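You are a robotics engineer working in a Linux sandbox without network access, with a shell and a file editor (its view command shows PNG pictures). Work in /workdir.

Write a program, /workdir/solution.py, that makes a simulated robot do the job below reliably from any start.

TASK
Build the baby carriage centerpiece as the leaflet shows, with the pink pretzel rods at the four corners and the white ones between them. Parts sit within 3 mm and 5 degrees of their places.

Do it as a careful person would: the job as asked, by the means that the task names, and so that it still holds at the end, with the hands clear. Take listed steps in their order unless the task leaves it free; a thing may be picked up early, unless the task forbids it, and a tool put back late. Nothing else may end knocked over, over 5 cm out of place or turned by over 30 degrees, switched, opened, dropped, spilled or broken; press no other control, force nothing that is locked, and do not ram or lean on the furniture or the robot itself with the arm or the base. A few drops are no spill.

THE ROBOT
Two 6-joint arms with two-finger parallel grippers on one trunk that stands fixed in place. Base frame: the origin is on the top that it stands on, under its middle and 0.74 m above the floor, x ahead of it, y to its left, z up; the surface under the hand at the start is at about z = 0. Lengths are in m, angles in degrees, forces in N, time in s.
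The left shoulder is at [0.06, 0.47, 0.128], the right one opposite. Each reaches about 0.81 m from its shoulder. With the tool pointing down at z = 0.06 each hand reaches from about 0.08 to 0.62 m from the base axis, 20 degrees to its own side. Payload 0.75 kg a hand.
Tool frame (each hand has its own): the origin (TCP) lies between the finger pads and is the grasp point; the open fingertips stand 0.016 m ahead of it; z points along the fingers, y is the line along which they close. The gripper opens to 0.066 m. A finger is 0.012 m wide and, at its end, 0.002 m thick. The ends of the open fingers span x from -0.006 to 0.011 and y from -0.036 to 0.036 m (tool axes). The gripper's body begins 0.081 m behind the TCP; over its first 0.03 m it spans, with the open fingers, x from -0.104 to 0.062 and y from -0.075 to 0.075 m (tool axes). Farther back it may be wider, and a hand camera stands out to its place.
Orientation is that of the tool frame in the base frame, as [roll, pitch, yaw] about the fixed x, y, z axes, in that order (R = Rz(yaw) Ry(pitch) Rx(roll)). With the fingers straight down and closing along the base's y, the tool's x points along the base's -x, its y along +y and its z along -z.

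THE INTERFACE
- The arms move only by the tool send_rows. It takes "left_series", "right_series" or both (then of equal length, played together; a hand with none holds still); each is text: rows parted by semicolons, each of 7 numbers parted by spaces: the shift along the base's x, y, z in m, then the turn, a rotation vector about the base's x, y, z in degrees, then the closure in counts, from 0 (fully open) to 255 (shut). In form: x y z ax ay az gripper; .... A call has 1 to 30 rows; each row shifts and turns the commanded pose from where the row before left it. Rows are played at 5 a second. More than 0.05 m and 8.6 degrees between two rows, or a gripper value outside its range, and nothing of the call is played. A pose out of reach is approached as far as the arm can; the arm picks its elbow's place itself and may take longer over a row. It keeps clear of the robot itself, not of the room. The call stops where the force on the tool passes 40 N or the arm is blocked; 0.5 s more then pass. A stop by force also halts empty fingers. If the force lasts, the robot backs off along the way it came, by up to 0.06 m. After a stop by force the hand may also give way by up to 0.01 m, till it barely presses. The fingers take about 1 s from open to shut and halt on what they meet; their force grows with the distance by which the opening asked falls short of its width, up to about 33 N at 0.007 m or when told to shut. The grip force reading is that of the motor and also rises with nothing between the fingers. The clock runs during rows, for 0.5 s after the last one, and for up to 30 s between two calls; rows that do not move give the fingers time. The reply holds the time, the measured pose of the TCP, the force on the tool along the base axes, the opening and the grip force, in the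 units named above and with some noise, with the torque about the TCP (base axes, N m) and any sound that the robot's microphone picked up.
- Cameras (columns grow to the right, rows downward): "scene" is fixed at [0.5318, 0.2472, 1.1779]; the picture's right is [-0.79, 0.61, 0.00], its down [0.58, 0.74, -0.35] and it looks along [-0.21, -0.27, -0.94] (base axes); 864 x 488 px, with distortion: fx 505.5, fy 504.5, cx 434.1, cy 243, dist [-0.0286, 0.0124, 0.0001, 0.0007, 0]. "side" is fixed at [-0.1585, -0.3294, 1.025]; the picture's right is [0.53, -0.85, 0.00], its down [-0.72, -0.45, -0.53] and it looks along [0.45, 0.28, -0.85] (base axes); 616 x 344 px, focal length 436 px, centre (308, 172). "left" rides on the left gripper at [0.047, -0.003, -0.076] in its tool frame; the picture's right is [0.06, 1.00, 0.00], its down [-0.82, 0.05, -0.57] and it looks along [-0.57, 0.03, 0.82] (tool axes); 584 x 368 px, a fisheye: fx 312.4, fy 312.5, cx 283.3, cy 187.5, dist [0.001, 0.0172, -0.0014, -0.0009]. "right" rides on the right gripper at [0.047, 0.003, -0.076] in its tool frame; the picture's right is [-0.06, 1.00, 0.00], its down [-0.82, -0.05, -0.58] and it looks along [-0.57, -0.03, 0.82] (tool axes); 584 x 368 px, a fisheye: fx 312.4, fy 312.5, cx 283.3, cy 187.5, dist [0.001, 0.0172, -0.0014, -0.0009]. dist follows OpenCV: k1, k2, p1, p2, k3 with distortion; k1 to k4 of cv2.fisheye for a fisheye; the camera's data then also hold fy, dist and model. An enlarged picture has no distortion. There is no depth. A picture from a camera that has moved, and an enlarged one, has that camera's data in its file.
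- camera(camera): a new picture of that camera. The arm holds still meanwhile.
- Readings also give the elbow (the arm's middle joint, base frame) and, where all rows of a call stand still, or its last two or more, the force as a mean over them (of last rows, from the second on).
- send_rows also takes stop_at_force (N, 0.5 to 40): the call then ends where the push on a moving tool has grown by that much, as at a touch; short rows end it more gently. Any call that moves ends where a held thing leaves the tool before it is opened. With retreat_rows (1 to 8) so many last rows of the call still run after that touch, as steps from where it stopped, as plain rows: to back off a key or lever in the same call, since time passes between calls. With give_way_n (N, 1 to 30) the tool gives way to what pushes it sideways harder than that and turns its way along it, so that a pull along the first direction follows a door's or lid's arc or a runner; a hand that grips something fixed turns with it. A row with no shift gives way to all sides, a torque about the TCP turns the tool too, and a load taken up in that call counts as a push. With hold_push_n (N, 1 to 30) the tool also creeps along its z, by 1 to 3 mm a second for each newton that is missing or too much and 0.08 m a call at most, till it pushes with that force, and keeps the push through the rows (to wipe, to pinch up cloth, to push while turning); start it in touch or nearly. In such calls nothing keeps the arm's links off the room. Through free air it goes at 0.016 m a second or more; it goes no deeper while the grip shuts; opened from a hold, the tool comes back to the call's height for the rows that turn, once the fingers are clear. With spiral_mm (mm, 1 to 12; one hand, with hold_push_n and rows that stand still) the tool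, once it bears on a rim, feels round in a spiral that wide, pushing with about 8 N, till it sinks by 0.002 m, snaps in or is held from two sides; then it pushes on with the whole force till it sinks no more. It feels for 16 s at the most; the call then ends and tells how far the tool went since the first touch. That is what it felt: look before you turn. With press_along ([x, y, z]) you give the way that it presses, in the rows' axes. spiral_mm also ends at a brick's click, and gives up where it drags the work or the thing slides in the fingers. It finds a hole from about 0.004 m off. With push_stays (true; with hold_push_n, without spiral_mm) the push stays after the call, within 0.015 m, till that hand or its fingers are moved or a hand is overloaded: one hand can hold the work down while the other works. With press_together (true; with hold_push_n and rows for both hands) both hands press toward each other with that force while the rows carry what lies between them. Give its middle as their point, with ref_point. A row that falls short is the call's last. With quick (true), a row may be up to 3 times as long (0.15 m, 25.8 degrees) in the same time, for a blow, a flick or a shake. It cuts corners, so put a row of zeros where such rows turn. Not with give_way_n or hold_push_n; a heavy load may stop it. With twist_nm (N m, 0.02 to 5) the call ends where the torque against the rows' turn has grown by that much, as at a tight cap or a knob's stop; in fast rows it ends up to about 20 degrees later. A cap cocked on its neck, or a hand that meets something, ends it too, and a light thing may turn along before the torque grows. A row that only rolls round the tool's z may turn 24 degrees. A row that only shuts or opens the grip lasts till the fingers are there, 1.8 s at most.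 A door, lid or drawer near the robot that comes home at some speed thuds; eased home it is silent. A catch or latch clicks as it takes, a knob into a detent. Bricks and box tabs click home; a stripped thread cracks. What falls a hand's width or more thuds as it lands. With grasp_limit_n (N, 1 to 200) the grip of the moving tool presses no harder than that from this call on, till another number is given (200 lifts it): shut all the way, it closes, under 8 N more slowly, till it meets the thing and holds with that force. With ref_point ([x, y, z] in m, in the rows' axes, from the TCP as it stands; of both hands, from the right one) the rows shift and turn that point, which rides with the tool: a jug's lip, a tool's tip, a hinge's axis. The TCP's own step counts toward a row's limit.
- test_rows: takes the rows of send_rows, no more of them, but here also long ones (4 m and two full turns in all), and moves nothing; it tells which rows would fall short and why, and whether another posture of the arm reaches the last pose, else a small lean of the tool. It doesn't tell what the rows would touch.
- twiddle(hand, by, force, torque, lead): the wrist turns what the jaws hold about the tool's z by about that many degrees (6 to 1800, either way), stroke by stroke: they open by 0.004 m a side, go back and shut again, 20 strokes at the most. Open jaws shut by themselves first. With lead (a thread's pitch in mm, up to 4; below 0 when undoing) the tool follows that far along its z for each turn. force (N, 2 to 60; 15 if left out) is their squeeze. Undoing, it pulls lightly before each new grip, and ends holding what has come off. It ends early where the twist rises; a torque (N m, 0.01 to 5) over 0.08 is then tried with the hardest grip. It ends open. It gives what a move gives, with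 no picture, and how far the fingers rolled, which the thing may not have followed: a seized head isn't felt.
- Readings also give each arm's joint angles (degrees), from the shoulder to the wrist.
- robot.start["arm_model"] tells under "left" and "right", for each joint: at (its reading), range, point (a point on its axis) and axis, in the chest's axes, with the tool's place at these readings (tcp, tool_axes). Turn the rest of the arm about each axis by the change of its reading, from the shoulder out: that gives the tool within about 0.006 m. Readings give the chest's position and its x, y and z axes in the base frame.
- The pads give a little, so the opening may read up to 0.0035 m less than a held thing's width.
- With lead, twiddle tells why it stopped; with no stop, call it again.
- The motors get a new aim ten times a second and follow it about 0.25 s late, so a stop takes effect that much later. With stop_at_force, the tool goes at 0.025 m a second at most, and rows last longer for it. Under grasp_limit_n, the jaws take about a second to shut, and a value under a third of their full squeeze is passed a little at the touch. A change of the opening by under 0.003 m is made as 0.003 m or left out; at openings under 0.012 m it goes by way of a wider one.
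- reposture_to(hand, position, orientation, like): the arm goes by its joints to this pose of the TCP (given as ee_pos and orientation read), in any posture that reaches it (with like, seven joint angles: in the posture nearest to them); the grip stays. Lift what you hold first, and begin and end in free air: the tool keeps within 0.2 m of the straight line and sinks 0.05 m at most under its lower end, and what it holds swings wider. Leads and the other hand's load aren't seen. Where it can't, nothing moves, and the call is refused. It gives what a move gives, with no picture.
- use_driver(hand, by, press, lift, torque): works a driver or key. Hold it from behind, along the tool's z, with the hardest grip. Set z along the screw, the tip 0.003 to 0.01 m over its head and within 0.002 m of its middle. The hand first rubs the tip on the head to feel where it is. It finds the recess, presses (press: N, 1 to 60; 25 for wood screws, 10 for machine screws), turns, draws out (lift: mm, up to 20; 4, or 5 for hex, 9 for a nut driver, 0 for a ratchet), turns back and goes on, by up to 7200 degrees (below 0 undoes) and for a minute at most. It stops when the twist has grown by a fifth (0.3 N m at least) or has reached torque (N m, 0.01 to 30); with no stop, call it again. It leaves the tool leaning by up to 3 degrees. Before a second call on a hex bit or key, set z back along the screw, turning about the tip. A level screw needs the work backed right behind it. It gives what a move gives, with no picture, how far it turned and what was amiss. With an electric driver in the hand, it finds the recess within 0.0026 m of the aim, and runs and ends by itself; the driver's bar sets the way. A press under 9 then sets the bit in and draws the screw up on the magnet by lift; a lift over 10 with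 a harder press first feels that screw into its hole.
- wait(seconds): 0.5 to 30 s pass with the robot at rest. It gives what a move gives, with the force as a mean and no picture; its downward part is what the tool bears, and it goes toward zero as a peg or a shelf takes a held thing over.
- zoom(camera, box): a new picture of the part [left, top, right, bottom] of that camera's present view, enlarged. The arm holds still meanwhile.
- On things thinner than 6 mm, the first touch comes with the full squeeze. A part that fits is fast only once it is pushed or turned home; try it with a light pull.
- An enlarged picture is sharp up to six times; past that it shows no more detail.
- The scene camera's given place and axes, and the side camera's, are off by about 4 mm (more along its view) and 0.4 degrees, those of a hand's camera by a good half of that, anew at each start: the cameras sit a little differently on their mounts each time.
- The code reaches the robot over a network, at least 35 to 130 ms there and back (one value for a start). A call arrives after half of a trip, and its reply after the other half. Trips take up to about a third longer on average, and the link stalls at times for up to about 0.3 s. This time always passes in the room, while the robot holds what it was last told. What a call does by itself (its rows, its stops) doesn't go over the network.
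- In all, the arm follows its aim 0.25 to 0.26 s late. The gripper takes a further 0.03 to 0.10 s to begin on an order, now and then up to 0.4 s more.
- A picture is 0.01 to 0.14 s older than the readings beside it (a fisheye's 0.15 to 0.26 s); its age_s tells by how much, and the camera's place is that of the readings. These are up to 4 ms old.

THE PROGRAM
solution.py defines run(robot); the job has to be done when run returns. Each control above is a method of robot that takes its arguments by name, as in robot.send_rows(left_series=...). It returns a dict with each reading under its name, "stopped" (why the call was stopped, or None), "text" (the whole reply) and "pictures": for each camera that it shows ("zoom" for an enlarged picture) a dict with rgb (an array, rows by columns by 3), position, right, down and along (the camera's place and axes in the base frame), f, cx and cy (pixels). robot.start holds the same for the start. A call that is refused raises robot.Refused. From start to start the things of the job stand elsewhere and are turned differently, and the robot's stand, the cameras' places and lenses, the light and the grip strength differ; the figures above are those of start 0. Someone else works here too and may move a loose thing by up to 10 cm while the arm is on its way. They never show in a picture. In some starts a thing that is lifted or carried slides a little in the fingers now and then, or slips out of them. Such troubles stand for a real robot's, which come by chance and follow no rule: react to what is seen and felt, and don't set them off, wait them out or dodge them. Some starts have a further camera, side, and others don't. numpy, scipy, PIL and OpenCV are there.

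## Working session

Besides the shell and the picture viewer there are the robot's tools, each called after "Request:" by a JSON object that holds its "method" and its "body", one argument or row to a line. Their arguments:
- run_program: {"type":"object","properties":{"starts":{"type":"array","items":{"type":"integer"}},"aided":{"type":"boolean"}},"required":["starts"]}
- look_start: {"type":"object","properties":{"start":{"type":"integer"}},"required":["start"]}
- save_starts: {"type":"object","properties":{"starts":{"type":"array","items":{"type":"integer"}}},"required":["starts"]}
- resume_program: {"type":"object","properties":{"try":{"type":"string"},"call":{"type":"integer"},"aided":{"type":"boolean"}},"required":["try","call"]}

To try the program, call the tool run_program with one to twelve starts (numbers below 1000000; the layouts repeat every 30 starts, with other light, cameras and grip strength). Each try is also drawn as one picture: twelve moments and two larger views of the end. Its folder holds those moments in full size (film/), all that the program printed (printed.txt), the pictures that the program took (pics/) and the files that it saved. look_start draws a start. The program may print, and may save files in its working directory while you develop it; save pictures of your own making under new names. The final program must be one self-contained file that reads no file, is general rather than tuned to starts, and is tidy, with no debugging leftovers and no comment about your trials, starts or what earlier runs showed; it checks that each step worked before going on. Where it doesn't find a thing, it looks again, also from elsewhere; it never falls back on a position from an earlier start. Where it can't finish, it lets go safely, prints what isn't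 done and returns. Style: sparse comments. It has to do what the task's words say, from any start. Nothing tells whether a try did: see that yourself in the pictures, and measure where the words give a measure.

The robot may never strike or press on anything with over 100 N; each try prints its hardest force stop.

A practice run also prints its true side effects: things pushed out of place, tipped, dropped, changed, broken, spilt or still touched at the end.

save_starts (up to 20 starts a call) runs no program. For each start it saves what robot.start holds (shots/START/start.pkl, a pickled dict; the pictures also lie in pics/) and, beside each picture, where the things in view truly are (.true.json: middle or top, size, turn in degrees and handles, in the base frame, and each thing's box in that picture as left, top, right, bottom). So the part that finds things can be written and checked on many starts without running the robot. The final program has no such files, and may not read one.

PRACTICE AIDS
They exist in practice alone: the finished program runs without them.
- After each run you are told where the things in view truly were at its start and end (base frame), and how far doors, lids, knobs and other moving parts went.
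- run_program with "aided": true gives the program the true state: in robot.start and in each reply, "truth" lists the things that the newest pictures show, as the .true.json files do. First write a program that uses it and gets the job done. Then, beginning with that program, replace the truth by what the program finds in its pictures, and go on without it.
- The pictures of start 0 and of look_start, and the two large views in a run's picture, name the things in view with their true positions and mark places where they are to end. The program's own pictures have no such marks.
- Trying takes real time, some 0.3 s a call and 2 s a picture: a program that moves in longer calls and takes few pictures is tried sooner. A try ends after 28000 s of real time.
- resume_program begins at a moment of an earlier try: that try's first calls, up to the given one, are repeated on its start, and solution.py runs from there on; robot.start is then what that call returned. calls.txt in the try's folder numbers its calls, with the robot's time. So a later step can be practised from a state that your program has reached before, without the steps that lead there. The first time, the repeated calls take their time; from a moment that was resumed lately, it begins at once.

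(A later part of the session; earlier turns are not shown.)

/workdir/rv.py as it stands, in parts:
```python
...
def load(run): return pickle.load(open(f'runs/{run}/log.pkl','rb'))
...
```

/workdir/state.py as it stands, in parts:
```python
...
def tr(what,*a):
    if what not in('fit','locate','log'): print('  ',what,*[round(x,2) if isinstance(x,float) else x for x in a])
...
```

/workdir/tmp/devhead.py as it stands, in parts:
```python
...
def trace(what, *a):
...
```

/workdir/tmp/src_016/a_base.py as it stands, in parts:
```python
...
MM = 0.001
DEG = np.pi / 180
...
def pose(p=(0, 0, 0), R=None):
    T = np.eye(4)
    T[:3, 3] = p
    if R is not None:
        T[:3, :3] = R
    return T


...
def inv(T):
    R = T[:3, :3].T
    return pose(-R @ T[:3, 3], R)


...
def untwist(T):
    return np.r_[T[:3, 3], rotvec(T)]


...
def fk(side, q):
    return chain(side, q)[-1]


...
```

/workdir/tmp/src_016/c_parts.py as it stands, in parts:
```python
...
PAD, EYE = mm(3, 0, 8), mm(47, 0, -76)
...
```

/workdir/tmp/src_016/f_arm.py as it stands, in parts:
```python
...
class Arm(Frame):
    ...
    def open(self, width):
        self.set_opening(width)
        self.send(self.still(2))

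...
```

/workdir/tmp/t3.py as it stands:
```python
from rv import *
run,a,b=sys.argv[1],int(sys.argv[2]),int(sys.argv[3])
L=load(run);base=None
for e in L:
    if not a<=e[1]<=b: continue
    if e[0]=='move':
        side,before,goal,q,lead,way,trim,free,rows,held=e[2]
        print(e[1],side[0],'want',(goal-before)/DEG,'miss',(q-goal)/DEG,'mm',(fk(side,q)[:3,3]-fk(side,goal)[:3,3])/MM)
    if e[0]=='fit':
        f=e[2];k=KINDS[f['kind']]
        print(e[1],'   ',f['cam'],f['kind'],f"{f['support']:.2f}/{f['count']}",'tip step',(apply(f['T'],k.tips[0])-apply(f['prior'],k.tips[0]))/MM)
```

```bash
cd /workdir && for s in 35 16; do echo "== $s"; grep -E "plan|TROUBLE|STOPPED|shove |detour|refind|moved by|touch up|census" runs/016_start$s/trace.txt | cut -c1-170; done
```

```text
== 35
21 19s shove [0.21 0.01] -135.0 left chassis [0.   0.11 0.   2.18] [0.   0.11 0.   0.11]
39 73s plan long panel left 0.0 [  0. -39.  45.] tilt 0.0
83 139s plan long panel left 0.11 [ 0. 39. 45.] tilt 15.0
132 196s plan end panel left 0.0 [-86.   0.  45.] tilt 0.0
165 249s plan end panel left 0.11 [86.  0. 45.] tilt 15.0
209 313s plan deck right 0.0 [  0.   0. 100.] tilt 0.0
253 383s shove [0.32 0.04] -117.0 left deck [1.28 5.55] [0.99 1.07]
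276 443s plan wheel left 0.67 [ 56. -56.  30.] tilt 45.0
449 679s TROUBLE the wheel does not go in
449 679s plan wheel left 0.62 [-56. -56.  30.] tilt 45.4
702 STOPPED stopped in row 2 (left hand): the force on the tool passed its limit at 40 N (the readings
715 880s TROUBLE the chassis is not where it was
722 904s refind scene chassis 0.86
722 904s moved by [-0.18  5.5  -0.    0.04  0.08 -2.63]
722 904s plan wheel left 3.41 [-56. -56.  30.] tilt 45.74
775 STOPPED stopped in row 5 (left hand): the held thing left the tool; the commanded pose is now the 
776 977s TROUBLE the wheel slipped out of the fingers
792 1016s refind scene wheel 0.26
794 1016s refind side wheel 0.0
797 1020s refind left wheel 0.14
798 1025s TROUBLE the wheel cannot be found
798 1025s plan wheel left 0.63 [ 56. -56.  30.] tilt 52.24
801 1035s TROUBLE the wheel lies differently than was thought
801 1035s plan wheel left 0.67 [ 56. -56.  30.] tilt 45.0
878 1152s plan wheel left 0.67 [-56. -56.  30.] tilt 45.0
926 1232s shove [ 0.4  -0.02] 9.0 right deck [12 12] [0.83 1.07]
929 1232s census wheel [0.0]
929 1232s TROUBLE the wheel is not where it was
935 1271s refind scene wheel 0.65
935 1271s moved by [-29.93 -18.33 -26.93  86.73  21.98  22.88]
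935 1271s shove [0.18 0.1 ] -135.0 left deck [12 12] [ 3.27 12.  ]
971 1337s touch up wheel 1.22 3.48 2.13
995 1372s plan wheel right 0.7 [-56.  56.  30.] tilt 69.3
999 1381s TROUBLE the wheel is not where it was
1006 1405s refind scene wheel 0.35
1008 1405s refind side wheel 0.0
1011 1413s refind left wheel 0.12
1012 1420s TROUBLE the wheel cannot be found
1012 1420s plan wheel right 0.81 [-56.  56.  30.] tilt 90.0
1016 1430s TROUBLE the wheel is not where it was
1021 1441s refind scene wheel 0.42
1023 1441s refind side wheel 0.0
1026 1449s refind left wheel 0.11
1027 1456s TROUBLE the wheel cannot be found
1027 1456s plan wheel right 0.83 [-56.  56.  30.] tilt 73.33
1031 1466s TROUBLE the wheel is not where it was
1036 1477s refind scene wheel 0.33
1038 1477s refind side wheel 0.0
1041 1485s refind left wheel 0.14
1042 1492s TROUBLE the wheel cannot be found
1042 1492s plan wheel right 0.88 [-56.  56.  30.] tilt 69.3
1046 1502s TROUBLE the wheel is not where it was
1051 1513s refind scene wheel 0.33
1053 1513s refind side wheel 0.0
1057 1521s refind left wheel 0.34
1058 1528s TROUBLE the wheel cannot be found
1058 1528s plan wheel right 1.67 [-56.  56.  30.] tilt 106.67
1062 1540s TROUBLE the wheel is not where it was
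1067 1552s refind scene wheel 0.33
1069 1552s refind side wheel 0.0
1073 1560s refind left wheel 0.19
1074 1567s TROUBLE the wheel cannot be found
1074 1567s plan wheel right 2.2 [-56.  56.  30.] tilt 69.3
1078 1577s TROUBLE the wheel is not where it was
== 16
31 50s shove [ 0.24 -0.  ] -135.0 left chassis [0.   0.11 0.   3.89] [0.   0.3  0.   0.11]
46 86s plan long panel left 0.0 [  0. -39.  45.] tilt 0.0
80 140s plan long panel left 0.33 [ 0. 39. 45.] tilt 15.0
131 201s plan end panel left 0.0 [-86.   0.  45.] tilt 0.0
165 253s plan end panel left 0.11 [86.  0. 45.] tilt 15.0
228 330s plan deck right 0.0 [  0.   0. 100.] tilt 0.0
270 395s shove [0.31 0.02] -117.0 left deck [1.48 4.98] [0.62 0.66]
292 458s plan wheel left 0.66 [-56. -56.  30.] tilt 45.0
334 519s plan wheel left 0.84 [ 56. -56.  30.] tilt 45.0
371 591s shove [0.26 0.03] 45.0 left deck [12 12] [0.7  2.03]
401 650s plan wheel left 0.75 [-56.  56.  30.] tilt 45.0
438 725s plan wheel left 2.27 [56. 56. 30.] tilt 45.0
479 796s shove [ 0.18 -0.03] -135.0 left deck [0.   3.84 0.64 0.69 1.96 1.96 0.64 2.04 3.09 3.4  0.78] [0.11 2.61 0.   0.   0.   0.01 0.   0.05 0.35 0.86 0.13]
517 908s touch up wheel 0.71 6.21 1.47
542 964s touch up wheel 0.84 3.08 0.88
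565 1012s plan hood right 0.11 [-68.   0.  26.] tilt 15.0
584 1047s TROUBLE the seat is out of the right arm's reach
584 1047s shove [0.26 0.03] 45.0 left deck [12.    4.18 12.   12.   12.   12.   12.   12.   12.   12.   12.  ] [ 0.01  2.61 12.   12.   12.   12.   12.   12.   12.   12. 
631 1144s touch up wheel 0.76 4.63 0.03
651 1180s touch up wheel 2.83 11.9 0.04
678 1219s TROUBLE there is no way to fit the wheel
682 1232s refind scene chassis 0.79
682 1232s moved by [-0.03  0.71 -0.04  0.11 -0.16 -0.44]
683 1232s TROUBLE there is no way to fit the wheel
685 1232s refind scene chassis 0.78
685 1232s moved by [-1.18  0.01  0.07 -0.05  0.13 -0.17]
686 1232s TROUBLE there is no way to fit the wheel
688 1232s refind scene chassis 0.79
688 1232s moved by [-1.18  0.12  0.05 -0.02  0.09 -0.14]
689 1232s TROUBLE there is no way to fit the wheel
```

```bash
cd /workdir && for d in runs/015_* runs/016_*; do echo "== $d"; grep -E "shove |shoved|inspect wheel|touch up wheel" $d/trace.txt | sed -E 's/\[[^]]*\] \[[^]]*\]$//' | awk '{ if ($3=="inspect") { printf "   w(%s)", $(NF-3) } else if ($3=="touch") {printf " TU"} else if ($3=="shove") { printf "\n %s", $0 } }' | cut -c1-200; echo; done
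```

```text
== runs/015_start10
   w(2.01)   w(0.54)
 269 424s shove [0.22 0.03] 81.0 left deck    w(1.36)   w(1.46)   w(0.45)   w(1.44)   w(0.94)   w(1.19)   w(0.77)   w(1.38)

== runs/015_start12
   w(0.49)   w(0.87)
 288 420s shove [ 0.26 -0.03] 45.0 right deck    w(0.54)   w(2.75)   w(3.02) TU   w(0.45)   w(0.45)   w(0.76)   w(0.99)   w(1.31)   w(0.88)   w(0.75)

== runs/015_start13
   w(1.16)   w(0.91)
 285 455s shove [0.27 0.02] -135.0 left deck    w(0.51)   w(4.61)   w(4.85) TU   w(0.66)   w(0.43)   w(0.37)
 444 750s shove [ 0.24 -0.  ] 45.0 left hood    w(1.52)   w(0.47)   w(0.83)   w(1.51)

== runs/015_start18

 21 14s shove [ 0.24 -0.  ] -135.0 left chassis 
 224 333s shove [ 0.28 -0.  ] -135.0 right deck    w(1.0)   w(0.37)
 344 515s shove [ 0.26 -0.03] 45.0 right deck    w(0.65)   w(0.51)   w(0.47)   w(0.34)

== runs/015_start32
   w(0.2)   w(0.47)
 296 476s shove [ 0.26 -0.03] 45.0 right deck    w(1.06)   w(0.8)   w(1.25)   w(0.2)

== runs/015_start35
   w(0.95)   w(1.32)
 462 611s shove [0.28 0.04] 63.0 left deck    w(4.11)   w(3.98)   w(0.89) TU   w(1.63)   w(0.28)
 701 930s shove [0.21 0.01] 45.0 left deck    w(0.09)   w(1.15)   w(1.32)
 880 1150s shove [ 0.22 -0.  ] 45.0 right deck    w(0.6)   w(1.37)   w(1.32)   w(0.22)   w(3.62)   w(3.56)   w(0.85)   w(1.75)   w(1.73)
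 1500 2139s shove [ 0.28 -0.  ] 45.0 right hood    w(3.0)   w(2.93)   w(1.84)   w(1.75)   w(1.61) TU   w(0.37)

== runs/016_start13

 275 423s shove [0.31 0.03] -117.0 left deck    w(1.48)   w(1.07)
 371 625s shove [0.27 0.02] 45.0 left deck    w(1.84)   w(0.66)   w(0.76)
 483 848s shove [ 0.24 -0.  ] 63.0 right deck    w(0.71)   w(1.2)   w(2.12)   w(0.08)
 639 1082s shove [ 0.18 -0.03] -135.0 right deck    w(2.48)   w(1.65)   w(0.76)   w(2.17)   w(1.67)

== runs/016_start16

 31 50s shove [ 0.24 -0.  ] -135.0 left chassis 
 270 395s shove [0.31 0.02] -117.0 left deck    w(0.79)   w(0.74)
 371 591s shove [0.26 0.03] 45.0 left deck    w(0.26)   w(2.1)   w(0.91)   w(0.61)
 479 796s shove [ 0.18 -0.03] -135.0 left deck    w(0.47)   w(6.24)   w(6.43)   w(3.05)   w(3.21)   w(1.58) TU   w(1.18) TU   w(0.89)
 584 1047s shove [0.26 0.03] 45.0 left deck    w(4.73)   w(4.59)   w(0.67)   w(11.78)   w(11.85)   w(3.01)   w(2.77) TU   w(2.17) TU   w(1.23)

== runs/016_start18

 32 42s shove [ 0.24 -0.  ] 45.0 left chassis 
 277 398s shove [ 0.32 -0.  ] 63.0 left deck    w(1.03)   w(1.57)
 464 672s shove [ 0.26 -0.03] -135.0 right deck    w(1.74)   w(5.93)   w(5.6) TU   w(0.41)   w(0.56)   w(1.41)
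 671 1017s shove [ 0.2 -0. ] 27.0 right deck    w(5.14)   w(5.14)   w(0.73)   w(0.88)   w(2.94)   w(2.71) TU   w(1.04) TU   w(0.42)
 763 1240s shove [ 0.2 -0. ] -99.0 right deck    w(0.74)   w(1.19)   w(2.43)   w(2.32)   w(1.77) TU   w(0.97)
 872 1473s shove [ 0.22 -0.03] 27.0 left deck    w(1.42)   w(0.83)   w(2.17)   w(3.03)   w(1.78)

== runs/016_start3

 24 37s shove [ 0.24 -0.  ] 45.0 left chassis 
 257 385s shove [ 0.32 -0.  ] 63.0 left deck    w(0.27)   w(1.65)
 416 659s shove [ 0.3  -0.03] -117.0 right deck    w(0.39)   w(2.58)   w(2.11)   w(0.82)   w(0.18)
 534 890s shove [ 0.18 -0.04] 45.0 right deck    w(0.23)   w(3.77)   w(4.97)   w(0.24)   w(5.42)   w(5.59)
 578 1010s shove [ 0.24 -0.  ] -135.0 right deck    w(3.86)   w(4.31)   w(3.61)   w(4.7)   w(3.22)   w(2.61)   w(4.96)   w(4.6) TU   w(0.98) TU   w(1.93) TU   w(0.77) TU   w(1.84)
 797 1405s shove [ 0.2  -0.01] 27.0 left hood    w(0.36)   w(1.67)   w(0.9)   w(3.89)   w(3.27)   w(1.55)
 907 1592s shove [ 0.22 -0.04] 45.0 right deck    w(1.56)   w(1.33)   w(2.22)   w(2.74)   w(3.07) TU   w(1.17)   w(1.06)   w(0.82)   w(2.54)   w(0.9)   w(0.28)

== runs/016_start32
   w(0.66)   w(0.53)
 441 611s shove [ 0.26 -0.03] 45.0 right deck    w(1.54)   w(0.41)   w(2.81)   w(1.7)   w(1.16)
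 574 879s shove [ 0.22 -0.03] -153.0 right deck    w(2.0)   w(1.2)   w(1.03)   w(0.08)   w(2.02)   w(1.19)   w(0.53)   w(0.94)

== runs/016_start35

 21 19s shove [0.21 0.01] -135.0 left chassis 
 253 383s shove [0.32 0.04] -117.0 left deck    w(0.25)   w(1.66)
 926 1232s shove [ 0.4  -0.02] 9.0 right deck 
 935 1271s shove [0.18 0.1 ] -135.0 left deck    w(3.72)   w(4.01)   w(1.53) TU   w(0.73)
```

```bash
cd /workdir && sed -n '/^479 /,/^689 /p' runs/016_start16/trace.txt | cut -c1-150 | head -90
```

```text
479 796s shove [ 0.18 -0.03] -135.0 left deck [0.   3.84 0.64 0.69 1.96 1.96 0.64 2.04 3.09 3.4  0.78] [0.11 2.61 0.   0.   0.   0.01 0.   0.05 0.35 0
487 853s close in deck 0.88 [  0.93   0.4  -45.28   0.22   0.13   0.08]
489 855s close in deck 0.85 [  0.99  -0.32 -21.03   0.05   0.15   0.18]
494 863s gripped deck 17.6 [ 0.05 -0.23 -0.19  0.1   0.14  0.22]
500 882s shoved [-3.1   0.   -0.    0.   -0.    1.06]
502 882s inspect wheel True [-0.04  0.13 -0.45  0.53  0.18 -0.58] 0.47 0.79 doubt 0.2
504 882s inspect wheel True [-0.25 -6.19 -0.7  -0.31  0.01  0.3 ] 6.24 0.43 doubt 0.3
504 882s vantage left [0.12 0.12 0.2 ] hidden 0.0 score 0.33
506 889s vantage right [-0.15 -0.15  0.25] hidden 0.0 score 0.88
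509 898s inspect wheel True [-1.19 -6.26 -0.92  0.4   0.   -0.03] 6.43 0.4 doubt 0.19
510 898s vantage right [ 0.12 -0.03  0.15] hidden 0.0 score 0.54
513 908s inspect wheel True [-0.84  2.9  -0.42  0.14  0.3   0.4 ] 3.05 0.42 doubt 0.21
513 908s vantage right [ 0.12 -0.03  0.16] hidden 0.0 score -0.44
514 908s inspect wheel True [-0.88  3.08 -0.12 -0.09  0.37  0.57] 3.21 0.58 doubt 0.47
516 908s inspect wheel True [ 0.21  1.57  0.02  0.25 -0.37 -0.02] 1.58 0.25 doubt 0.22
517 908s inspect deck True [-0.21 -0.03  0.34  0.26  0.01 -0.14] 0.42 0.3 doubt 0.33
517 908s touch up wheel 0.71 6.21 1.47
522 930s rethink chassis 1 0.59 0.6 [-0.02 -0.08 -0.09 -0.11  0.02 -0.04]
524 933s close in wheel 0.86 [ -2.75  -2.27 -43.22   0.15   0.1    0.42]
526 935s close in wheel 0.86 [  0.35  -0.7  -22.21   0.04   0.     0.3 ]
532 944s gripped wheel 54.7 [ 0.29  0.43 -0.09  0.04 -0.12  0.14]
532 944s vantage right [-0.21 -0.21  0.11] hidden 0.07 score 1.29
536 956s watch [0.66 0.65] [0.79 0.85] [5.91 0.67] 0.15 [-0.14 -0.29  0.2 ]
539 959s watch [0.66 0.62] [0.81 0.84] [0.12 0.41] 0.15 [-0.18  0.18  0.17]
542 964s inspect wheel True [-0.32 -0.63  0.95  0.03 -0.05 -0.52] 1.18 0.52 doubt 0.41
542 964s touch up wheel 0.84 3.08 0.88
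547 979s close in wheel 0.73 [ -1.77   0.64 -44.4    0.    -0.5   -0.15]
549 981s close in wheel 0.73 [ -1.34   0.8  -20.67  -0.22  -0.16  -0.31]
555 991s gripped wheel 54.4 [-0.58 -0.83 -0.54  0.24  0.01  0.03]
555 991s vantage left [0.19 0.19 0.18] hidden 0.0 score 1.18
559 1004s watch [0.72 0.55] [0.79 0.73] [2.43 0.54] 0.11 [0.27 0.53 0.28]
562 1007s watch [0.71 0.54] [0.73 0.7 ] [0.23 0.67] 0.09 [0.   0.17 0.09]
565 1012s inspect wheel True [ 0.08  0.86  0.19 -0.11  0.11 -0.16] 0.89 0.19 doubt 0.34
565 1012s plan hood right 0.11 [-68.   0.  26.] tilt 15.0
569 1020s close in hood 0.88 [ -0.21   2.67 -46.69   0.07   0.12  -0.02]
571 1022s close in hood 0.87 [  0.05   0.41 -22.62   0.17  -0.13  -0.11]
576 1030s gripped hood 56.9 [ 0.28 -0.76  0.57  0.19  0.06  0.02]
577 1033s lifted 56.9
577 1033s vantage left [0.07 0.25 0.18] hidden 0.0 score 0.89
582 1047s rethink chassis 2 0.21 0.63 [-3.99 -8.71 -1.39  0.04  0.    5.51]
582 1047s JUMPED
582 1047s rethink hood 2 0.15 0.24 [ 4.34 -3.54 -8.13  0.21  8.   -0.09]
584 1047s rethink hood 1 0.5 0.72 [-3.37  0.22 -9.29  0.56 18.3   1.03]
584 1047s JUMPED
584 1047s TROUBLE the seat is out of the right arm's reach
584 1047s shove [0.26 0.03] 45.0 left deck [12.    4.18 12.   12.   12.   12.   12.   12.   12.   12.   12.  ] [ 0.01  2.61 12.   12.   12.   12.   12
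595 1079s close in deck 0.87 [  1.08   0.54 -44.5    0.02  -0.09  -0.01]
597 1081s close in deck 0.86 [  1.19   1.33 -20.68  -0.22  -0.03  -0.04]
602 1090s gripped deck 17.6 [ 0.36  0.39 -0.59  0.02  0.01 -0.11]
608 1108s shoved [-2.05  0.01 -0.   -0.   -0.01 -1.03]
609 1108s vantage left [0.15 0.15 0.25] hidden 0.0 score 0.52
611 1115s inspect wheel True [-0.38  4.69 -0.43  0.25  0.14 -0.51] 4.73 0.57 doubt 0.25
611 1115s vantage left [0.14 0.14 0.25] hidden 0.0 score -0.46
612 1115s vantage left [-0.15  0.15  0.25] hidden 0.0 score 0.57
614 1123s inspect wheel True [-0.06  4.59 -0.06  0.08  0.37 -0.46] 4.59 0.47 doubt 0.13
616 1123s inspect wheel True [-0.61 -0.26 -0.06 -0.4   0.05 -0.67] 0.67 0.78 doubt 0.2
619 1123s inspect wheel True [-0.14 11.78  0.08  0.32 -0.07 -0.07] 11.78 0.32 doubt 0.27
619 1123s vantage left [-0.16  0.04  0.2 ] hidden 0.0 score 0.16
621 1128s vantage left [0.   0.21 0.15] hidden 0.0 score 0.92
624 1136s inspect wheel True [-0.04 11.85 -0.03  0.39  0.1  -0.48] 11.85 0.62 doubt 0.13
626 1136s inspect wheel True [ 0.91  2.86 -0.03  0.44 -0.58 -0.8 ] 3.01 0.91 doubt 0.21
626 1136s vantage left [0.12 0.12 0.11] hidden 0.0 score 0.74
628 1144s vantage left [0.12 0.12 0.12] hidden 0.0 score 1.44
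629 1144s inspect wheel True [-0.56  2.67 -0.46 -0.12 -0.56  0.17] 2.77 0.21 doubt 0.47
631 1144s inspect deck True [-0.07 -0.06  0.32  0.09  0.05  0.1 ] 0.34 0.14 doubt 0.19
631 1144s touch up wheel 0.76 4.63 0.03
637 1163s close in wheel 0.84 [  0.42   1.25 -42.68   0.11  -0.08  -0.02]
639 1165s close in wheel 0.85 [  0.46   0.25 -20.82  -0.1   -0.21  -0.05]
644 1173s gripped wheel 54.4 [ 0.04  0.55  0.67 -0.13  0.09 -0.23]
646 1173s watch [0.71 0.78] [0.86 0.73] [4.16 1.08] 0.31 [0.2  0.65 0.1 ]
648 1176s watch [0.76] [0.87] [1.09 1.03] 0.4 [-0.01 -0.16 -0.79]
651 1180s inspect wheel True [-0.28  1.5   1.54  0.67 -0.01 -0.33] 2.17 0.75 doubt 0.42
651 1180s touch up wheel 2.83 11.9 0.04
656 1193s close in wheel 0.76 [  1.91   0.71 -43.4    0.22  -0.35   0.48]
658 1195s close in wheel 0.77 [  0.04   0.16 -21.15   0.08  -0.17   0.17]
664 1205s gripped wheel 54.7 [-1.35  0.28 -0.43 -0.26  0.09 -0.23]
666 1205s watch [0.78 0.77] [0.84 0.7 ] [12.33  0.28] 0.15 [ 0.22 -0.07  0.36]
669 1208s watch [0.77 0.73] [0.85 0.72] [3.23 0.41] 0.11 [-0.16 -0.04 -1.65]
672 1211s watch [0.73 0.74] [0.84 0.69] [1.52 0.48] 0.11 [ 0.13 -0.26  0.86]
675 1214s watch [0.75 0.74] [0.84 0.64] [1.26 0.47] 0.11 [-0.4   0.13  1.32]
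678 1219s inspect wheel True [-0.17  1.11  0.5  -0.29  0.02  0.73] 1.23 0.79 doubt 0.36
678 1219s TROUBLE there is no way to fit the wheel
682 1232s refind scene chassis 0.79
682 1232s moved by [-0.03  0.71 -0.04  0.11 -0.16 -0.44]
683 1232s TROUBLE there is no way to fit the wheel
685 1232s refind scene chassis 0.78
685 1232s moved by [-1.18  0.01  0.07 -0.05  0.13 -0.17]
686 1232s TROUBLE there is no way to fit the wheel
688 1232s refind scene chassis 0.79
688 1232s moved by [-1.18  0.12  0.05 -0.02  0.09 -0.14]
```

```bash
cd /workdir && ./py tmp/t3.py 016_start16 575 585 | cut -c1-220; rm -f tmp/a.png; ./py rv.py 016_start16 571 581 582 583 584 s=420 c=3
```

```text
577 r want [ 0.   -3.62 -2.98 -1.27  6.37  2.15] miss [-0.01 -0.19  0.22 -0.11 -0.14 -0.06] mm [-0.14 -0.76  0.28]
578 l want [ 13.82 -45.9   42.36   1.87  -6.77 -15.37] miss [-0.06  0.32 -0.16  0.44 -0.29 -0.21] mm [ 2.4  -0.44 -1.71]
580 r want [ 32.87   5.17 -30.37 -21.68  19.64  92.54] miss [-0.21 -1.4  -0.67  0.    0.    0.09] mm [ 1.87 -0.04 16.39]
582     left chassis 0.29/772 tip step [-6.93  0.95 -5.1 ]
582     right chassis 0.31/83 tip step [-12.06   4.87   0.61]
582     left chassis 0.67/721 tip step [0.76 1.14 1.13]
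582     right chassis 0.61/81 tip step [-2.49 -5.1   0.06]
582     left hood 0.33/411 tip step [-6.48 -3.66 -5.65]
582     right hood 0.17/774 tip step [-4.11 -2.68 -9.13]
583     scene chassis 0.78/502 tip step [ 0.27 -1.4   1.63]
583     scene hood 0.00/0 tip step [-3.96 -3.98 -2.87]
584     side chassis 0.72/545 tip step [ 1.05 -0.9   0.8 ]
584     side hood 0.49/294 tip step [-0.76 -2.19 -1.7 ]
584     side hood 0.72/280 tip step [-0.85 -0.58 -0.84]
585     scene chassis 0.73/1038 tip step [ 1.1  -1.06  1.58]
```

View /workdir/tmp/a.png

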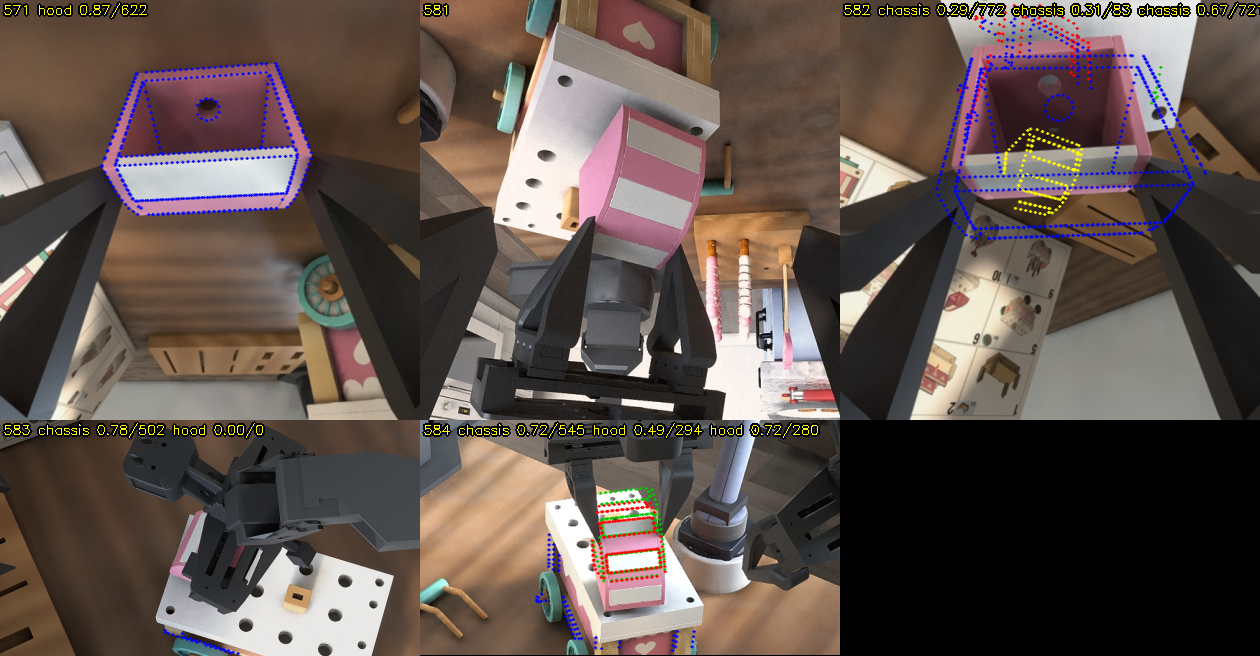

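```bash
cd /workdir && cat state.py tmp/devhead.py; cat > tmp/t45.py <<'E'
from state import *
import re
for run in sys.argv[1:]:
    L=load(run);tr=[l.split() for l in open(f'runs/{run}/trace.txt')]
    o=[]
    for i,l in enumerate(tr):
        if l[2:3]==['lifted']:
            n=int(l[0]);g=[m for m in tr[:i] if m[2:3]==['gripped']][-1];name=' '.join(w for w in g[3:5] if w.isalpha())
            ws=[int(m[0]) for m in tr[i:] if m[2:3]==['watch']][:2]
            if len(ws)<2: continue
            F=[e[2] for e in L if e[0]=='fit' and n<e[1]<=ws[1]]
            P=[f for f in F if f['kind']==name]
            if not P: continue
            idx=P[0]['idx']
            def loc(f):
                T=f['things'][idx][1]
                return min((inv(a[0] if isinstance(a,tuple) else a)@T for a in [fk(s,np.array(v[0] if isinstance(v,(tuple,list)) else v)) for s,v in f['arms'].items()]),key=lambda M:np.linalg.norm(M[:3,3]))
            a,b=loc(F[0]),loc(F[-1]);d=untwist(inv(pose(PAD))@b@inv(a)@pose(PAD))
            o.append(f'{name[:2]}{n}({d[0]/MM:.0f},{d[2]/MM:.0f},{d[4]/DEG:.0f}°)')
    print(run,*o)
E
./py tmp/t45.py 016_start{13,18,32,35,3,16} 015_start{10,12,13,18,32,35}
```

```text
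from rv import *
class Fake:
    class Refused(Exception): pass
    def __init__(s,n): s.start=pickle.load(open(f'shots/{n}/start.pkl','rb'))
def ortho(T):
    T=T.astype(float);u,_,vt=np.linalg.svd(T[:3,:3]);T[:3,:3]=u@vt;return T
def state(run,L,ns,kind,held=True):
    """world as it was just before the first fit of that kind in picture ns[0]; views ns"""
    w=Builder(Fake(0));w.things=[]
    f=[e[2] for e in L if e[0]=='fit' and e[1]==ns[0] and e[2]['kind']==kind][0]
    for nm,T in f['things']: w.add(KINDS[nm],None,ortho(T),spread(.3,.3,.3,.2,.2,.2))
    for s,a in f['arms'].items(): w.arms[s].q,w.arms[s].offset,w.arms[s].width=a[:3]
    views=[]
    for n in ns:
        g=[e[2] for e in L if e[0]=='fit' and e[1]==n][-1];v=picn(run,L,n);v.name=g['cam'];v.T=g['camT']
        w.cameras[v.name]=Frame(w.belief,None,v.T,spread(.1,.1,.1,.02,.02,.02));views.append(v)
    t=w.things[f['idx']]
    if held:
        arm=min(w.arms.values(),key=lambda a:a.width);t.reset(arm,inv(arm.T)@t.T,spread(.3,.3,.3,.2,.2,.2));w.belief.P[arm.at,arm.at]*=1e-4
    return w,t,views
def tr(what,*a):
    if what not in('fit','locate','log'): print('  ',what,*[round(x,2) if isinstance(x,float) else x for x in a])
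Builder.build.__globals__['trace']=tr


# ================= development only
import pickle, time, os
LOG = []; OUT = open('trace.txt', 'w', buffering=1)
class Spy:
    def __init__(s, robot): s.robot, s.start, s.Refused, s.n, s.clock = robot, robot.start, robot.Refused, 0, 0
    def __getattr__(s, name):
        def call(**kw):
            s.n += 1
            r = getattr(s.robot, name)(**kw)
            s.clock = r.get('clock', s.clock)
            LOG.append(('call', s.n, name, kw, {k: v for k, v in r.items() if k != 'pictures'}))
            if r.get('stopped'): print(s.n, 'STOPPED', r['stopped'][:90], file=OUT)
            return r
        return call
SPY = [None]; WORLD = [None]
def trace(what, *a):
    n = SPY[0].n
    if what in ('fit', 'locate'):
        view, thing, fit, shape, others, blur = a
        w = WORLD[0]
        LOG.append((what, n, dict(cam=view.name, camT=view.T.copy(), kind=getattr(thing, 'kind', thing).name, idx=w.things.index(thing) if what == 'fit' else -1,
            prior=thing.T.copy() if what == 'fit' else None, T=fit.T, support=fit.support, count=fit.count, blur=blur, info=getattr(fit, 'info', None), pull=getattr(fit, 'pull', None),
            things=[(t.kind.name, t.T.astype(np.float32)) for t in w.things],
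            arms={k: (x.q.copy(), x.offset.copy(), x.width, x.camera.local.copy()) for k, x in w.arms.items()})))
    elif what == 'log':
        LOG.append((a[0], n, a[1:]))
    else:
        with np.printoptions(precision=2, suppress=True, linewidth=200):
            print(n, f'{SPY[0].clock:.0f}s', what, *[round(x, 2) if isinstance(x, float) else x for x in a], file=OUT)
_init = World.__init__
def _init2(self, robot):
    WORLD[0] = self; _init(self, robot)
World.__init__ = _init2
_read = Arm.read
def _read2(self, reply):
    before = self.q.copy(); _read(self, reply)
    LOG.append(('arm', SPY[0].n, self.side, before, self.q.copy(), None if self.aim is None else self.aim.copy(), self.held.kind.name if self.held else None))
Arm.read = _read2
main = run
def run(robot):
    SPY[0] = Spy(robot); t0 = time.time()
    try: main(SPY[0])
    finally:
        pickle.dump(LOG, open('log.pkl', 'wb')); print(f'real {time.time()-t0:.0f}s cpu {time.process_time():.0f}s calls {SPY[0].n}')
016_start13 lo33(-5,-0,2°) lo113(-1,-2,2°) en160(-1,0,0°) en205(-1,1,-0°) de246(1,1,1°) wh310(1,-5,-1°) wh347(1,-2,-0°) wh414(4,-0,1°) wh448(-1,1,-3°) ho693(1,3,1°) wh778(2,0,-0°) wh842(0,1,-1°) wh889(2,3,1°) wh987(-3,5,-0°) pi1069(1,1,2°) pi1168(5,3,-5°) pi1246(2,2,-2°) pi1286(3,3,-3°) si1421(-3,1,1°)
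016_start18 lo65(-3,-1,0°) lo128(0,2,-0°) en167(2,0,-0°) en207(-1,2,0°) de248(-2,4,0°) wh317(1,-1,0°) wh443(-3,-2,-0°) wh536(-0,0,1°) wh577(-2,-2,-0°) ho845(-1,5,2°) wh1151(-1,1,-1°) wh1196(2,-1,-0°) wh1236(2,-2,0°) wh1273(2,-2,-0°) pi1319(1,4,2°) pi1355(4,-2,-0°) pi1390(3,-4,-1°) pi1432(-1,1,2°) si1476(-3,3,-1°)
016_start32 lo37(-0,-0,-1°) lo223(-2,-0,-0°) en266(-1,-0,-0°) en303(-3,-1,-0°) de344(3,-0,0°) wh388(2,-3,0°) wh419(-5,-2,-0°) wh484(-5,3,-1°) wh548(0,-4,0°) ho621(0,-0,-0°) ha662(1,1,1°) wh706(-22,51,48°) wh742(2,-2,0°) wh779(-0,-2,-0°) wh817(-1,-3,-0°) pi868(3,-1,-0°) pi930(4,-2,-1°) pi969(2,-3,-1°) pi1013(-6,-6,-0°) si1057(0,0,-0°)
016_start35 lo52(4,-1,0°) lo94(-0,-1,0°) en145(2,-1,-0°) en177(2,-4,-1°) de224(-1,-2,0°) wh288(3,-6,-1°) wh817(3,-3,1°) wh894(2,-6,1°)
016_start3 lo56(-3,-0,1°) lo99(-3,5,3°) en147(-1,0,0°) en182(-1,-2,0°) de224(1,-1,-0°) wh294(1,1,1°) wh351(-0,-3,-0°) wh469(-0,1,-0°) wh501(-3,-4,-1°) wh645(1,2,0°) wh683(0,5,0°) ho773(1,14,7°) wh847(0,0,0°) ha880(-3,-5,-1°) wh973(2,-2,-1°) wh1008(2,1,1°) wh1046(3,-1,-0°) wh1081(1,-2,-0°) pi1120(2,-3,-2°) pi1155(4,-2,-1°) pi1193(-5,4,-0°) pi1233(-0,2,1°) si1279(-0,-1,-0°)
016_start16 lo58(1,-1,-0°) lo94(-3,5,2°) en143(0,3,-0°) en177(1,-3,-0°) de241(0,-2,1°) wh305(-0,0,-0°) wh347(-3,-4,-1°) wh414(-0,8,1°) wh450(0,-1,0°) ho577(2,19,-27°)
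015_start10 lo32(-1,-0,0°) lo71(0,2,1°) en107(0,0,0°) en138(-5,4,3°) de178(0,0,0°) wh217(0,1,4°) wh247(1,2,2°) wh315(-1,-1,-1°) wh350(-1,1,2°) ho393(2,8,1°) ha425(-2,1,7°) wh465(2,-0,-1°) wh502(3,3,2°) wh539(3,0,0°) wh571(1,-1,1°) pi608(-5,3,0°) pi642(0,-0,1°) pi672(-4,3,-0°) pi713(-2,3,-0°) si747(-0,1,1°)
015_start12 lo42(0,1,1°) lo78(-2,1,2°) en113(-2,1,-1°) en150(-2,1,-1°) de189(0,0,0°) wh228(1,-0,-0°) wh260(3,3,1°) wh359(0,3,4°) wh389(5,2,5°) ho428(-1,2,1°) ha458(39,22,19°) ha477(-0,-2,0°) wh509(-0,-0,-1°) wh543(1,1,-0°) wh578(-7,6,0°) wh619(1,-0,-1°) pi654(-4,1,-2°) pi699(0,-2,-1°) pi734(-1,-1,-0°) pi771(5,7,-0°) si827(5,5,0°) si952(0,-0,-1°)
015_start13 lo36(-2,-1,0°) lo70(-1,-3,0°) en111(0,-0,0°) en145(-2,1,-0°) de195(0,1,1°) wh233(-3,1,3°) wh265(-2,1,3°) wh352(0,-2,-1°) wh387(1,-0,-1°) ho427(0,1,-0°)
015_start18 lo51(7,0,1°) lo85(-2,-0,1°) en118(1,1,0°) en153(1,2,0°) de197(-0,3,0°) wh257(-0,-2,-0°) wh317(-4,-1,-1°) wh390(1,3,2°) wh422(-4,-4,-1°)
015_start32 lo42(2,0,-1°) lo79(-3,-1,1°) en115(-1,-1,-0°) en156(-2,-1,-0°) de197(3,1,0°) wh241(-1,-0,-0°) wh273(-1,2,2°) wh343(-1,-1,3°) wh385(-2,-3,-0°) ho426(1,1,0°) ha461(3,3,-0°) wh500(1,-2,-0°) wh533(-3,-2,-0°) wh567(-7,7,0°) wh604(-2,-5,-1°) pi640(-1,0,-2°) pi795(1,-2,-2°) pi877(-7,-1,3°) pi918(-1,-9,-2°)
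015_start35 lo33(5,-0,3°) lo68(3,-1,1°) en101(0,-1,-0°) en133(-1,-5,0°) de176(-2,-1,-1°) wh215(-0,-2,-1°) wh299(-2,-5,-1°) wh529(1,-6,-0°) wh746(-1,-5,-0°) ho957(-1,3,-1°) ha989(26,12,1°) ha1011(-1,-1,0°) wh1052(-1,1,-2°) wh1129(1,2,1°) wh1167(-1,-3,-1°) wh1200(-0,-1,-0°) pi1235(-0,0,-3°) pi1267(-1,-1,-0°) pi1302(0,1,2°) pi1340(0,-0,-0°) si1380(-3,-2,-0°) wh1553(-1,-0,0°)
```

```bash
cd /workdir && sed -n '/^719 /,/^763 /p' runs/016_start13/trace.txt | cut -c1-150; echo; sed -n '/^915 /,/^1127 /p' runs/016_start18/trace.txt | grep -v "^[0-9]* [0-9]*s vantage" | cut -c1-150 | head -70
```

```text
719 1266s detour handle inf 2.96 [ 0.2  -0.22]
727 1300s close in handle 0.81 [ -0.64  -1.28 -44.93  -0.09  -0.1    0.08]
729 1302s close in handle 0.78 [ -0.14  -0.86 -22.1    0.13   0.1    0.02]
735 1310s gripped handle 0.0 [ -0.16   1.97 -17.09  -0.82  -0.56   0.05]
737 1315s TROUBLE the handle is not where it was
742 1324s refind scene handle 0.78
742 1324s moved by [ 1.4   0.53 -1.95  0.06 -2.1  -0.26]
742 1324s detour handle inf 2.96 [ 0.2  -0.22]
747 1341s close in handle 0.77 [ -0.36  -1.   -61.23  -0.88  -0.21   1.04]
750 1345s close in handle 0.79 [  0.13  -0.79 -36.    -1.13  -0.51   0.39]
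756 1356s gripped handle 0.0 [  0.24   0.71 -11.68  -1.39  -1.02   0.05]
758 1360s TROUBLE the handle is not where it was
763 1370s refind scene handle 0.79

915 1587s inspect deck True [-0.01 -0.19  0.31  0.24 -0.23  0.12] 0.44 0.36 doubt 0.3
915 1587s plan handle right 3.41 [89.  0.  5.] tilt 40.93
922 1598s close in handle 0.89 [ 101.51  -40.44 -287.36    6.94   -9.16   -0.51]
927 1603s close in handle 0.9 [  85.76  -38.74 -278.06    7.33  -10.     -0.7 ]
937 1616s gripped handle 0.0 [  67.3   -40.22 -253.68    8.04  -13.31   -0.74]
939 1618s TROUBLE the handle is not where it was
945 1628s refind scene handle 0.91
945 1628s moved by [-2.52  3.2   1.26  0.25  0.4   0.15]
945 1628s plan handle right 3.29 [89.  0.  5.] tilt 27.76
952 1635s close in handle None [ 187.17   14.92 -356.77   26.21  -40.2     1.22]
957 1642s close in handle None [ 200.91   11.79 -388.08   29.42  -46.45    2.33]
966 1665s gripped handle 0.0 [ 106.04    2.08 -233.88   19.95  -30.08    3.  ]
968 1668s TROUBLE the handle is not where it was
973 1673s refind scene handle 0.72
973 1673s moved by [-0.58  1.73 -0.17  0.4  -0.57 -0.12]
973 1673s plan handle right 3.36 [89.  0.  5.] tilt 29.25
981 1684s close in handle None [ 188.55  -74.05 -452.87   27.2   -59.56    8.31]
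986 1693s close in handle None [ 185.86  -78.78 -462.04   28.3   -62.23    9.25]
993 1721s gripped handle 0.0 [  75.05  -34.77 -226.02   15.59  -29.81    4.83]
995 1724s TROUBLE the handle is not where it was
1000 1730s refind scene handle 0.21
1004 1730s refind side handle 0.5
1004 1730s moved by [-17.78  44.26  36.13  70.34  20.42 -12.03]
1004 1730s plan handle right 4.52 [89.  0.  5.] tilt 76.01
1012 1752s close in handle None [ -79.79   72.49 -285.6    79.81   13.11  134.66]
1017 1768s rethink handle 1 0.09 0.14 [ 8.88 15.37  5.76  4.55 -5.8  -0.99]
1017 1768s close in handle 0.0 [ -40.24   50.06 -164.24   48.08    5.59   80.56]
1019 1777s TROUBLE the handle is not where it was
1024 1783s refind scene handle 0.89
1024 1783s moved by [ 29.01 -39.92  35.17 -70.8  -19.89  11.66]
1024 1783s plan handle right 3.47 [89.  0.  5.] tilt 44.24
1031 1791s close in handle None [  11.18 -129.25 -384.63   16.54  -28.16   57.32]
1036 1797s close in handle None [  11.31 -139.24 -404.19   14.77  -32.03   60.86]
1045 1815s gripped handle 0.0 [  -3.45 -150.24 -415.93   16.75  -35.27   63.17]
1046 1816s TROUBLE a pose is out of the right arm's reach
1046 1816s plan handle right 3.73 [89.  0.  5.] tilt 33.28
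1054 1826s close in handle None [ 122.56 -141.18 -386.67    7.33  -43.58   67.73]
1058 1832s close in handle None [ 127.58 -144.53 -389.08    4.61  -44.91   69.17]
1067 1855s gripped handle 0.0 [  59.14  -81.48 -208.1     1.35  -24.65   38.03]
1069 1858s TROUBLE the handle is not where it was
1076 1864s refind scene handle 0.21
1078 1864s refind side handle 0.7
1078 1864s moved by [ -12.65   -6.5    51.51 -106.71   15.67   17.77]
1078 1864s plan white rod right 0.07 [20. 34.  6.] tilt 15.0
1085 1882s close in white rod None [-277.79  -25.28  -77.77   41.66  -21.8    17.28]
1090 1890s close in white rod None [-283.63  -25.46  -65.08   42.29  -23.49   17.15]
1100 1912s gripped white rod 0.0 [-246.93  -22.04  -39.92   36.11  -21.     15.96]
1102 1916s TROUBLE the white rod is not where it was
1108 1924s refind scene rod rack 0.63
1108 1924s moved by [-0.31 -1.21  0.2  -0.11  0.09  0.01]
1109 1924s plan white rod right 0.07 [20. 34.  6.] tilt 15.0
1117 1944s close in white rod None [  52.18 -114.51   50.92   21.8   -24.23   64.56]
1118 STOPPED stopped in row 7 (right hand): the force on the tool passed its limit at 40 N (the reading
1119 1946s close in white rod None [  76.91 -175.96   80.74   32.4   -34.99   93.17]
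1125 1961s gripped white rod 0.0 [ 3.09 -0.71 -0.05 -0.36 -1.49  2.49]
1127 1965s TROUBLE the white rod is not where it was
```

```bash
cd /workdir && ./py - <<'E'
from state import *
for run,a,b in(('016_start13',719,760),('016_start18',915,1000)):
    L=load(run);print([(e[1],e[2]['cam'][0],e[2]['kind'][:3],round(e[2]['support'],2)) for e in L if e[0]=='fit' and a<e[1]<b])
E
```

```text
[(725, 'r', 'han', 0.71), (727, 'r', 'han', 0.81), (729, 'r', 'han', 0.78), (744, 'r', 'han', 0.69), (747, 'r', 'han', 0.77), (750, 'r', 'han', 0.79)]
[(918, 'r', 'han', 0.85), (922, 'r', 'han', 0.89), (927, 'r', 'han', 0.9), (947, 'r', 'han', 0.92)]
```

```bash
cd /workdir && ./py - <<'E'
from state import *
L=load('016_start18')
for e in L:
    if e[0]=='call' and 915<e[1]<925 and e[2]=='send_rows':
        r=e[4];print(e[1],len(list(e[3].values())[0].split(';')),r['stopped'],r['right_joint angles'],r['right_ee_pos'])
        print('   ',[l for l in r['text'].split('\n') if not l.startswith(('left_','right_','chest','clock'))])
    if e[0]=='move' and 915<e[1]<925: print('  move from',(e[2][1]/DEG).round(),'to',(e[2][2]/DEG).round(),'got',(e[2][3]/DEG).round(),fk('right',e[2][2])[:3,3].round(3))
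L=load('016_start13')
for e in L:
    if e[0]=='call' and 727<e[1]<736 and e[2]=='send_rows':
        r=e[4];print(e[1],len(list(e[3].values())[0].split(';')),r['stopped'],r['right_joint angles'],r['right_ee_pos'],r['right_wrist_force'])
        print('   ',[l for l in r['text'].split('\n') if not l.startswith(('left_','right_','chest','clock'))])
    if e[0]=='move' and 727<e[1]<736: print('  move from',(e[2][1]/DEG).round(),'to',(e[2][2]/DEG).round(),'got',(e[2][3]/DEG).round(),fk('right',e[2][2])[:3,3].round(3))
E
grep -n "Q_LOW\|Q_HIGH" src/a_base.py; sed -n '/^def chain/,$p' src/a_base.py
```

```text
916 30 None [7.1, -5.2, 0.0, 84.7, -8.3, 125.4, 1.0] [0.3034, -0.4632, 0.3076]
    ['right hand out of reach, approached as far as the arm can: row 20 (row 20: joint 5 at its end (1 is at the shoulder); short by 0.008 m and 2.0 degrees)', "right joints allow a turn about the tool's z of: [170.0, -170.0]"]
917 13 None [6.9, -5.2, 0.0, 100.2, -7.2, 111.1, 4.7] [0.3045, -0.464, 0.2281]
    ["right joints allow a turn about the tool's z of: [170.0, -180.0]"]
  move from [ 82. -14.  78.  -8. 100.  39.] to [  3.   4. 120.  -3.  87.   8.] got [  7.  -5. 100.  -7. 111.   5.] [ 0.29 -0.47  0.09]
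919 21 None [9.3, -4.5, 0.0, 82.1, -11.3, 125.1, 0.5] [0.313, -0.4609, 0.315]
    ['right hand out of reach, approached as far as the arm can: row 2 (row 2: joint 5 at its end (1 is at the shoulder); short by 0.008 m and 0.0 degrees)', "right joints allow a turn about the tool's z of: [170.0, -170.0]"]
  move from [  7.  -5. 100.  -7. 111.   5.] to [  3.   6. 122.  -3.  82.   9.] got [  9.  -5.  82. -11. 125.   1.] [ 0.29 -0.47  0.06]
920 30 None [9.4, -4.4, 0.0, 81.4, -11.5, 125.7, 0.5] [0.3131, -0.4607, 0.3175]
    ['right hand out of reach, approached as far as the arm can: row 1 (row 1: joint 5 at its end (1 is at the shoulder); short by 0.04 m and 2.0 degrees)', "right joints allow a turn about the tool's z of: [170.0, -170.0]"]
921 1 None [9.4, -4.2, 0.0, 80.1, -11.8, 125.7, -0.1] [0.3158, -0.4611, 0.3225]
    ["right joints allow a turn about the tool's z of: [170.0, -170.0]"]
  move from [  9.  -5.  82. -11. 125.   1.] to [  3.   6. 122.  -3.  82.   9.] got [  9.  -4.  80. -12. 126.  -0.] [ 0.29 -0.47  0.06]
923 30 None [9.4, -4.2, 0.0, 79.9, -11.8, 125.7, -0.1] [0.3163, -0.4611, 0.3234]
    ['right hand out of reach, approached as far as the arm can: row 1 (row 1: joint 5 at its end (1 is at the shoulder); short by 0.044 m and 2.0 degrees)', "right joints allow a turn about the tool's z of: [170.0, -170.0]"]
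924 3 None [9.5, -3.9, 0.0, 78.2, -12.1, 125.7, -0.6] [0.3206, -0.4606, 0.3284]
    ["right joints allow a turn about the tool's z of: [170.0, -170.0]"]
  move from [  9.  -4.  80. -12. 126.  -0.] to [  2.   7. 126.  -4.  77.   9.] got [ 10.  -4.  78. -12. 126.  -1.] [ 0.28 -0.47  0.04]
728 6 None [-18.2, -18.5, 0.0, 148.6, 19.2, 71.7, -120.1] [0.1966, -0.449, 0.0609] [4.0, -1.4, 1.8]
    ["right joints allow a turn about the tool's z of: [290.0, -50.0]"]
  move from [ -20.  -20.  145.   18.   77. -120.] to [ -18.  -19.  149.   19.   72. -120.] got [ -18.  -18.  149.   19.   72. -120.] [ 0.2  -0.45  0.06]
730 5 None [-17.2, -17.7, 0.0, 149.5, 19.7, 70.0, -120.2] [0.1952, -0.4455, 0.0546] [1.4, -1.2, 0.4]
    ["right joints allow a turn about the tool's z of: [290.0, -50.0]"]
  move from [ -18.  -19.  149.   19.   72. -120.] to [ -17.  -18.  150.   20.   69. -120.] got [ -17.  -18.  150.   20.   70. -120.] [ 0.19 -0.44  0.05]
731 5 None [-17.6, -17.9, 0.0, 149.9, 19.7, 69.8, -120.6] [0.194, -0.4459, 0.0537] [4.2, -1.6, 0.0]
    ["right joints allow a turn about the tool's z of: [180.0, -50.0]"]
  move from [ -17.  -18.  150.   20.   70. -120.] to [ -17.  -18.  150.   20.   69. -120.] got [ -18.  -18.  150.   20.   70. -121.] [ 0.19 -0.44  0.05]
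732 6 None [-17.5, -17.9, 0.0, 149.9, 19.7, 69.8, -120.4] [0.1938, -0.446, 0.0536] [1.2, -0.7, -1.2]
    ["right hand out of reach, approached as far as the arm can: row 2 (row 2: the arm would meet the robot's body; short by 0.007 m and 0.0 degrees)", "right joints allow a turn about the tool's z of: [0.0, -20.0]"]
  move from [ -18.  -18.  150.   20.   70. -121.] to [ -16.  -17.  152.   21.   66. -121.] got [ -18.  -18.  150.   20.   70. -120.] [ 0.19 -0.44  0.04]
733 6 None [-18.3, -17.8, 0.0, 149.4, 19.4, 71.6, -120.8] [0.1916, -0.447, 0.0575] [-1.9, -0.9, 3.7]
    ["right hand out of reach, approached as far as the arm can: row 3 (row 3: the arm would meet the robot's body; short by 0.006 m and 0.0 degrees)", "right joints allow a turn about the tool's z of: [0.0, -40.0]"]
  move from [ -18.  -18.  150.   20.   70. -120.] to [ -16.  -17.  152.   21.   66. -121.] got [ -18.  -18.  149.   19.   72. -121.] [ 0.19 -0.44  0.04]
734 3 None [-18.1, -17.8, 0.0, 149.4, 19.4, 71.4, -120.6] [0.192, -0.4468, 0.0571] [1.7, -1.4, 2.4]
    ["right joints allow a turn about the tool's z of: [290.0, -50.0]"]
735 3 None [-18.1, -17.8, 0.0, 149.4, 19.4, 71.4, -120.6] [0.1919, -0.4468, 0.0571] [-0.2, -1.4, 2.0]
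    ["right joints allow a turn about the tool's z of: [290.0, -50.0]"]
109:Q_LOW = np.array([-175, -104, 2, -175, -105, -175]) * DEG
110:Q_HIGH = np.array([175, 70, 178, 175, 126, 175]) * DEG
def chain(side, q):
    """Frames of the six joints and of the tool."""
    steps = (SHOULDER[side], (0, 0, 0), (ELBOW_X, 0, UPPER), (0, 0, 0.2), (0, 0, FORE - 0.2), (0, 0, 0.105))
    T, frames = np.eye(4), []
    for step, axis, angle in zip(steps, (EZ, EY, EY, EZ, EY, EZ), q):
        T = T @ pose(step, rot(axis * angle))
        frames.append(T)
    return frames + [T @ shift(z=HAND - 0.105)]


def fk(side, q):
    return chain(side, q)[-1]


def jacobian(side, q):
    frames = chain(side, q)
    axes = np.array([f[:3, k] for f, k in zip(frames, (2, 1, 1, 2, 1, 2))])
    arms = frames[-1][:3, 3] - np.array([f[:3, 3] for f in frames[:6]])
    return np.r_[np.cross(axes, arms).T, axes.T]


def ik(side, T, near=None):
    """Elbow-up joint angles for a tool pose, or None if it is out of reach."""
    w = T[:3, 3] - HAND * T[:3, 2] - SHOULDER[side]
    upper, lean = np.hypot(ELBOW_X, UPPER), np.arctan2(ELBOW_X, UPPER)
    c = (w @ w - upper ** 2 - FORE ** 2) / (2 * upper * FORE)
    if abs(c) > 1:
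        return None
    bend = np.arccos(c)
    q1 = np.arctan2(w[1], w[0])
    q2 = np.arctan2(np.hypot(w[0], w[1]), w[2]) - np.arctan2(FORE * np.sin(bend), upper + FORE * c) - lean
    q3 = bend + lean
    M = (rot(EZ * q1) @ rot(EY * (q2 + q3))).T @ T[:3, :3]
    q4, q5, q6 = np.arctan2(M[1, 2], M[0, 2]), np.arccos(np.clip(M[2, 2], -1, 1)), np.arctan2(M[2, 1], -M[2, 0])
    q = np.array([q1, q2, q3, q4, q5, q6])
    if near is None:
        return q
    both = [near + wrap(s - near) for s in (q, np.array([q1, q2, q3, q4 + np.pi, -q5, q6 + np.pi]))]
    return min(both, key=lambda s: np.abs(s - near).sum())
```

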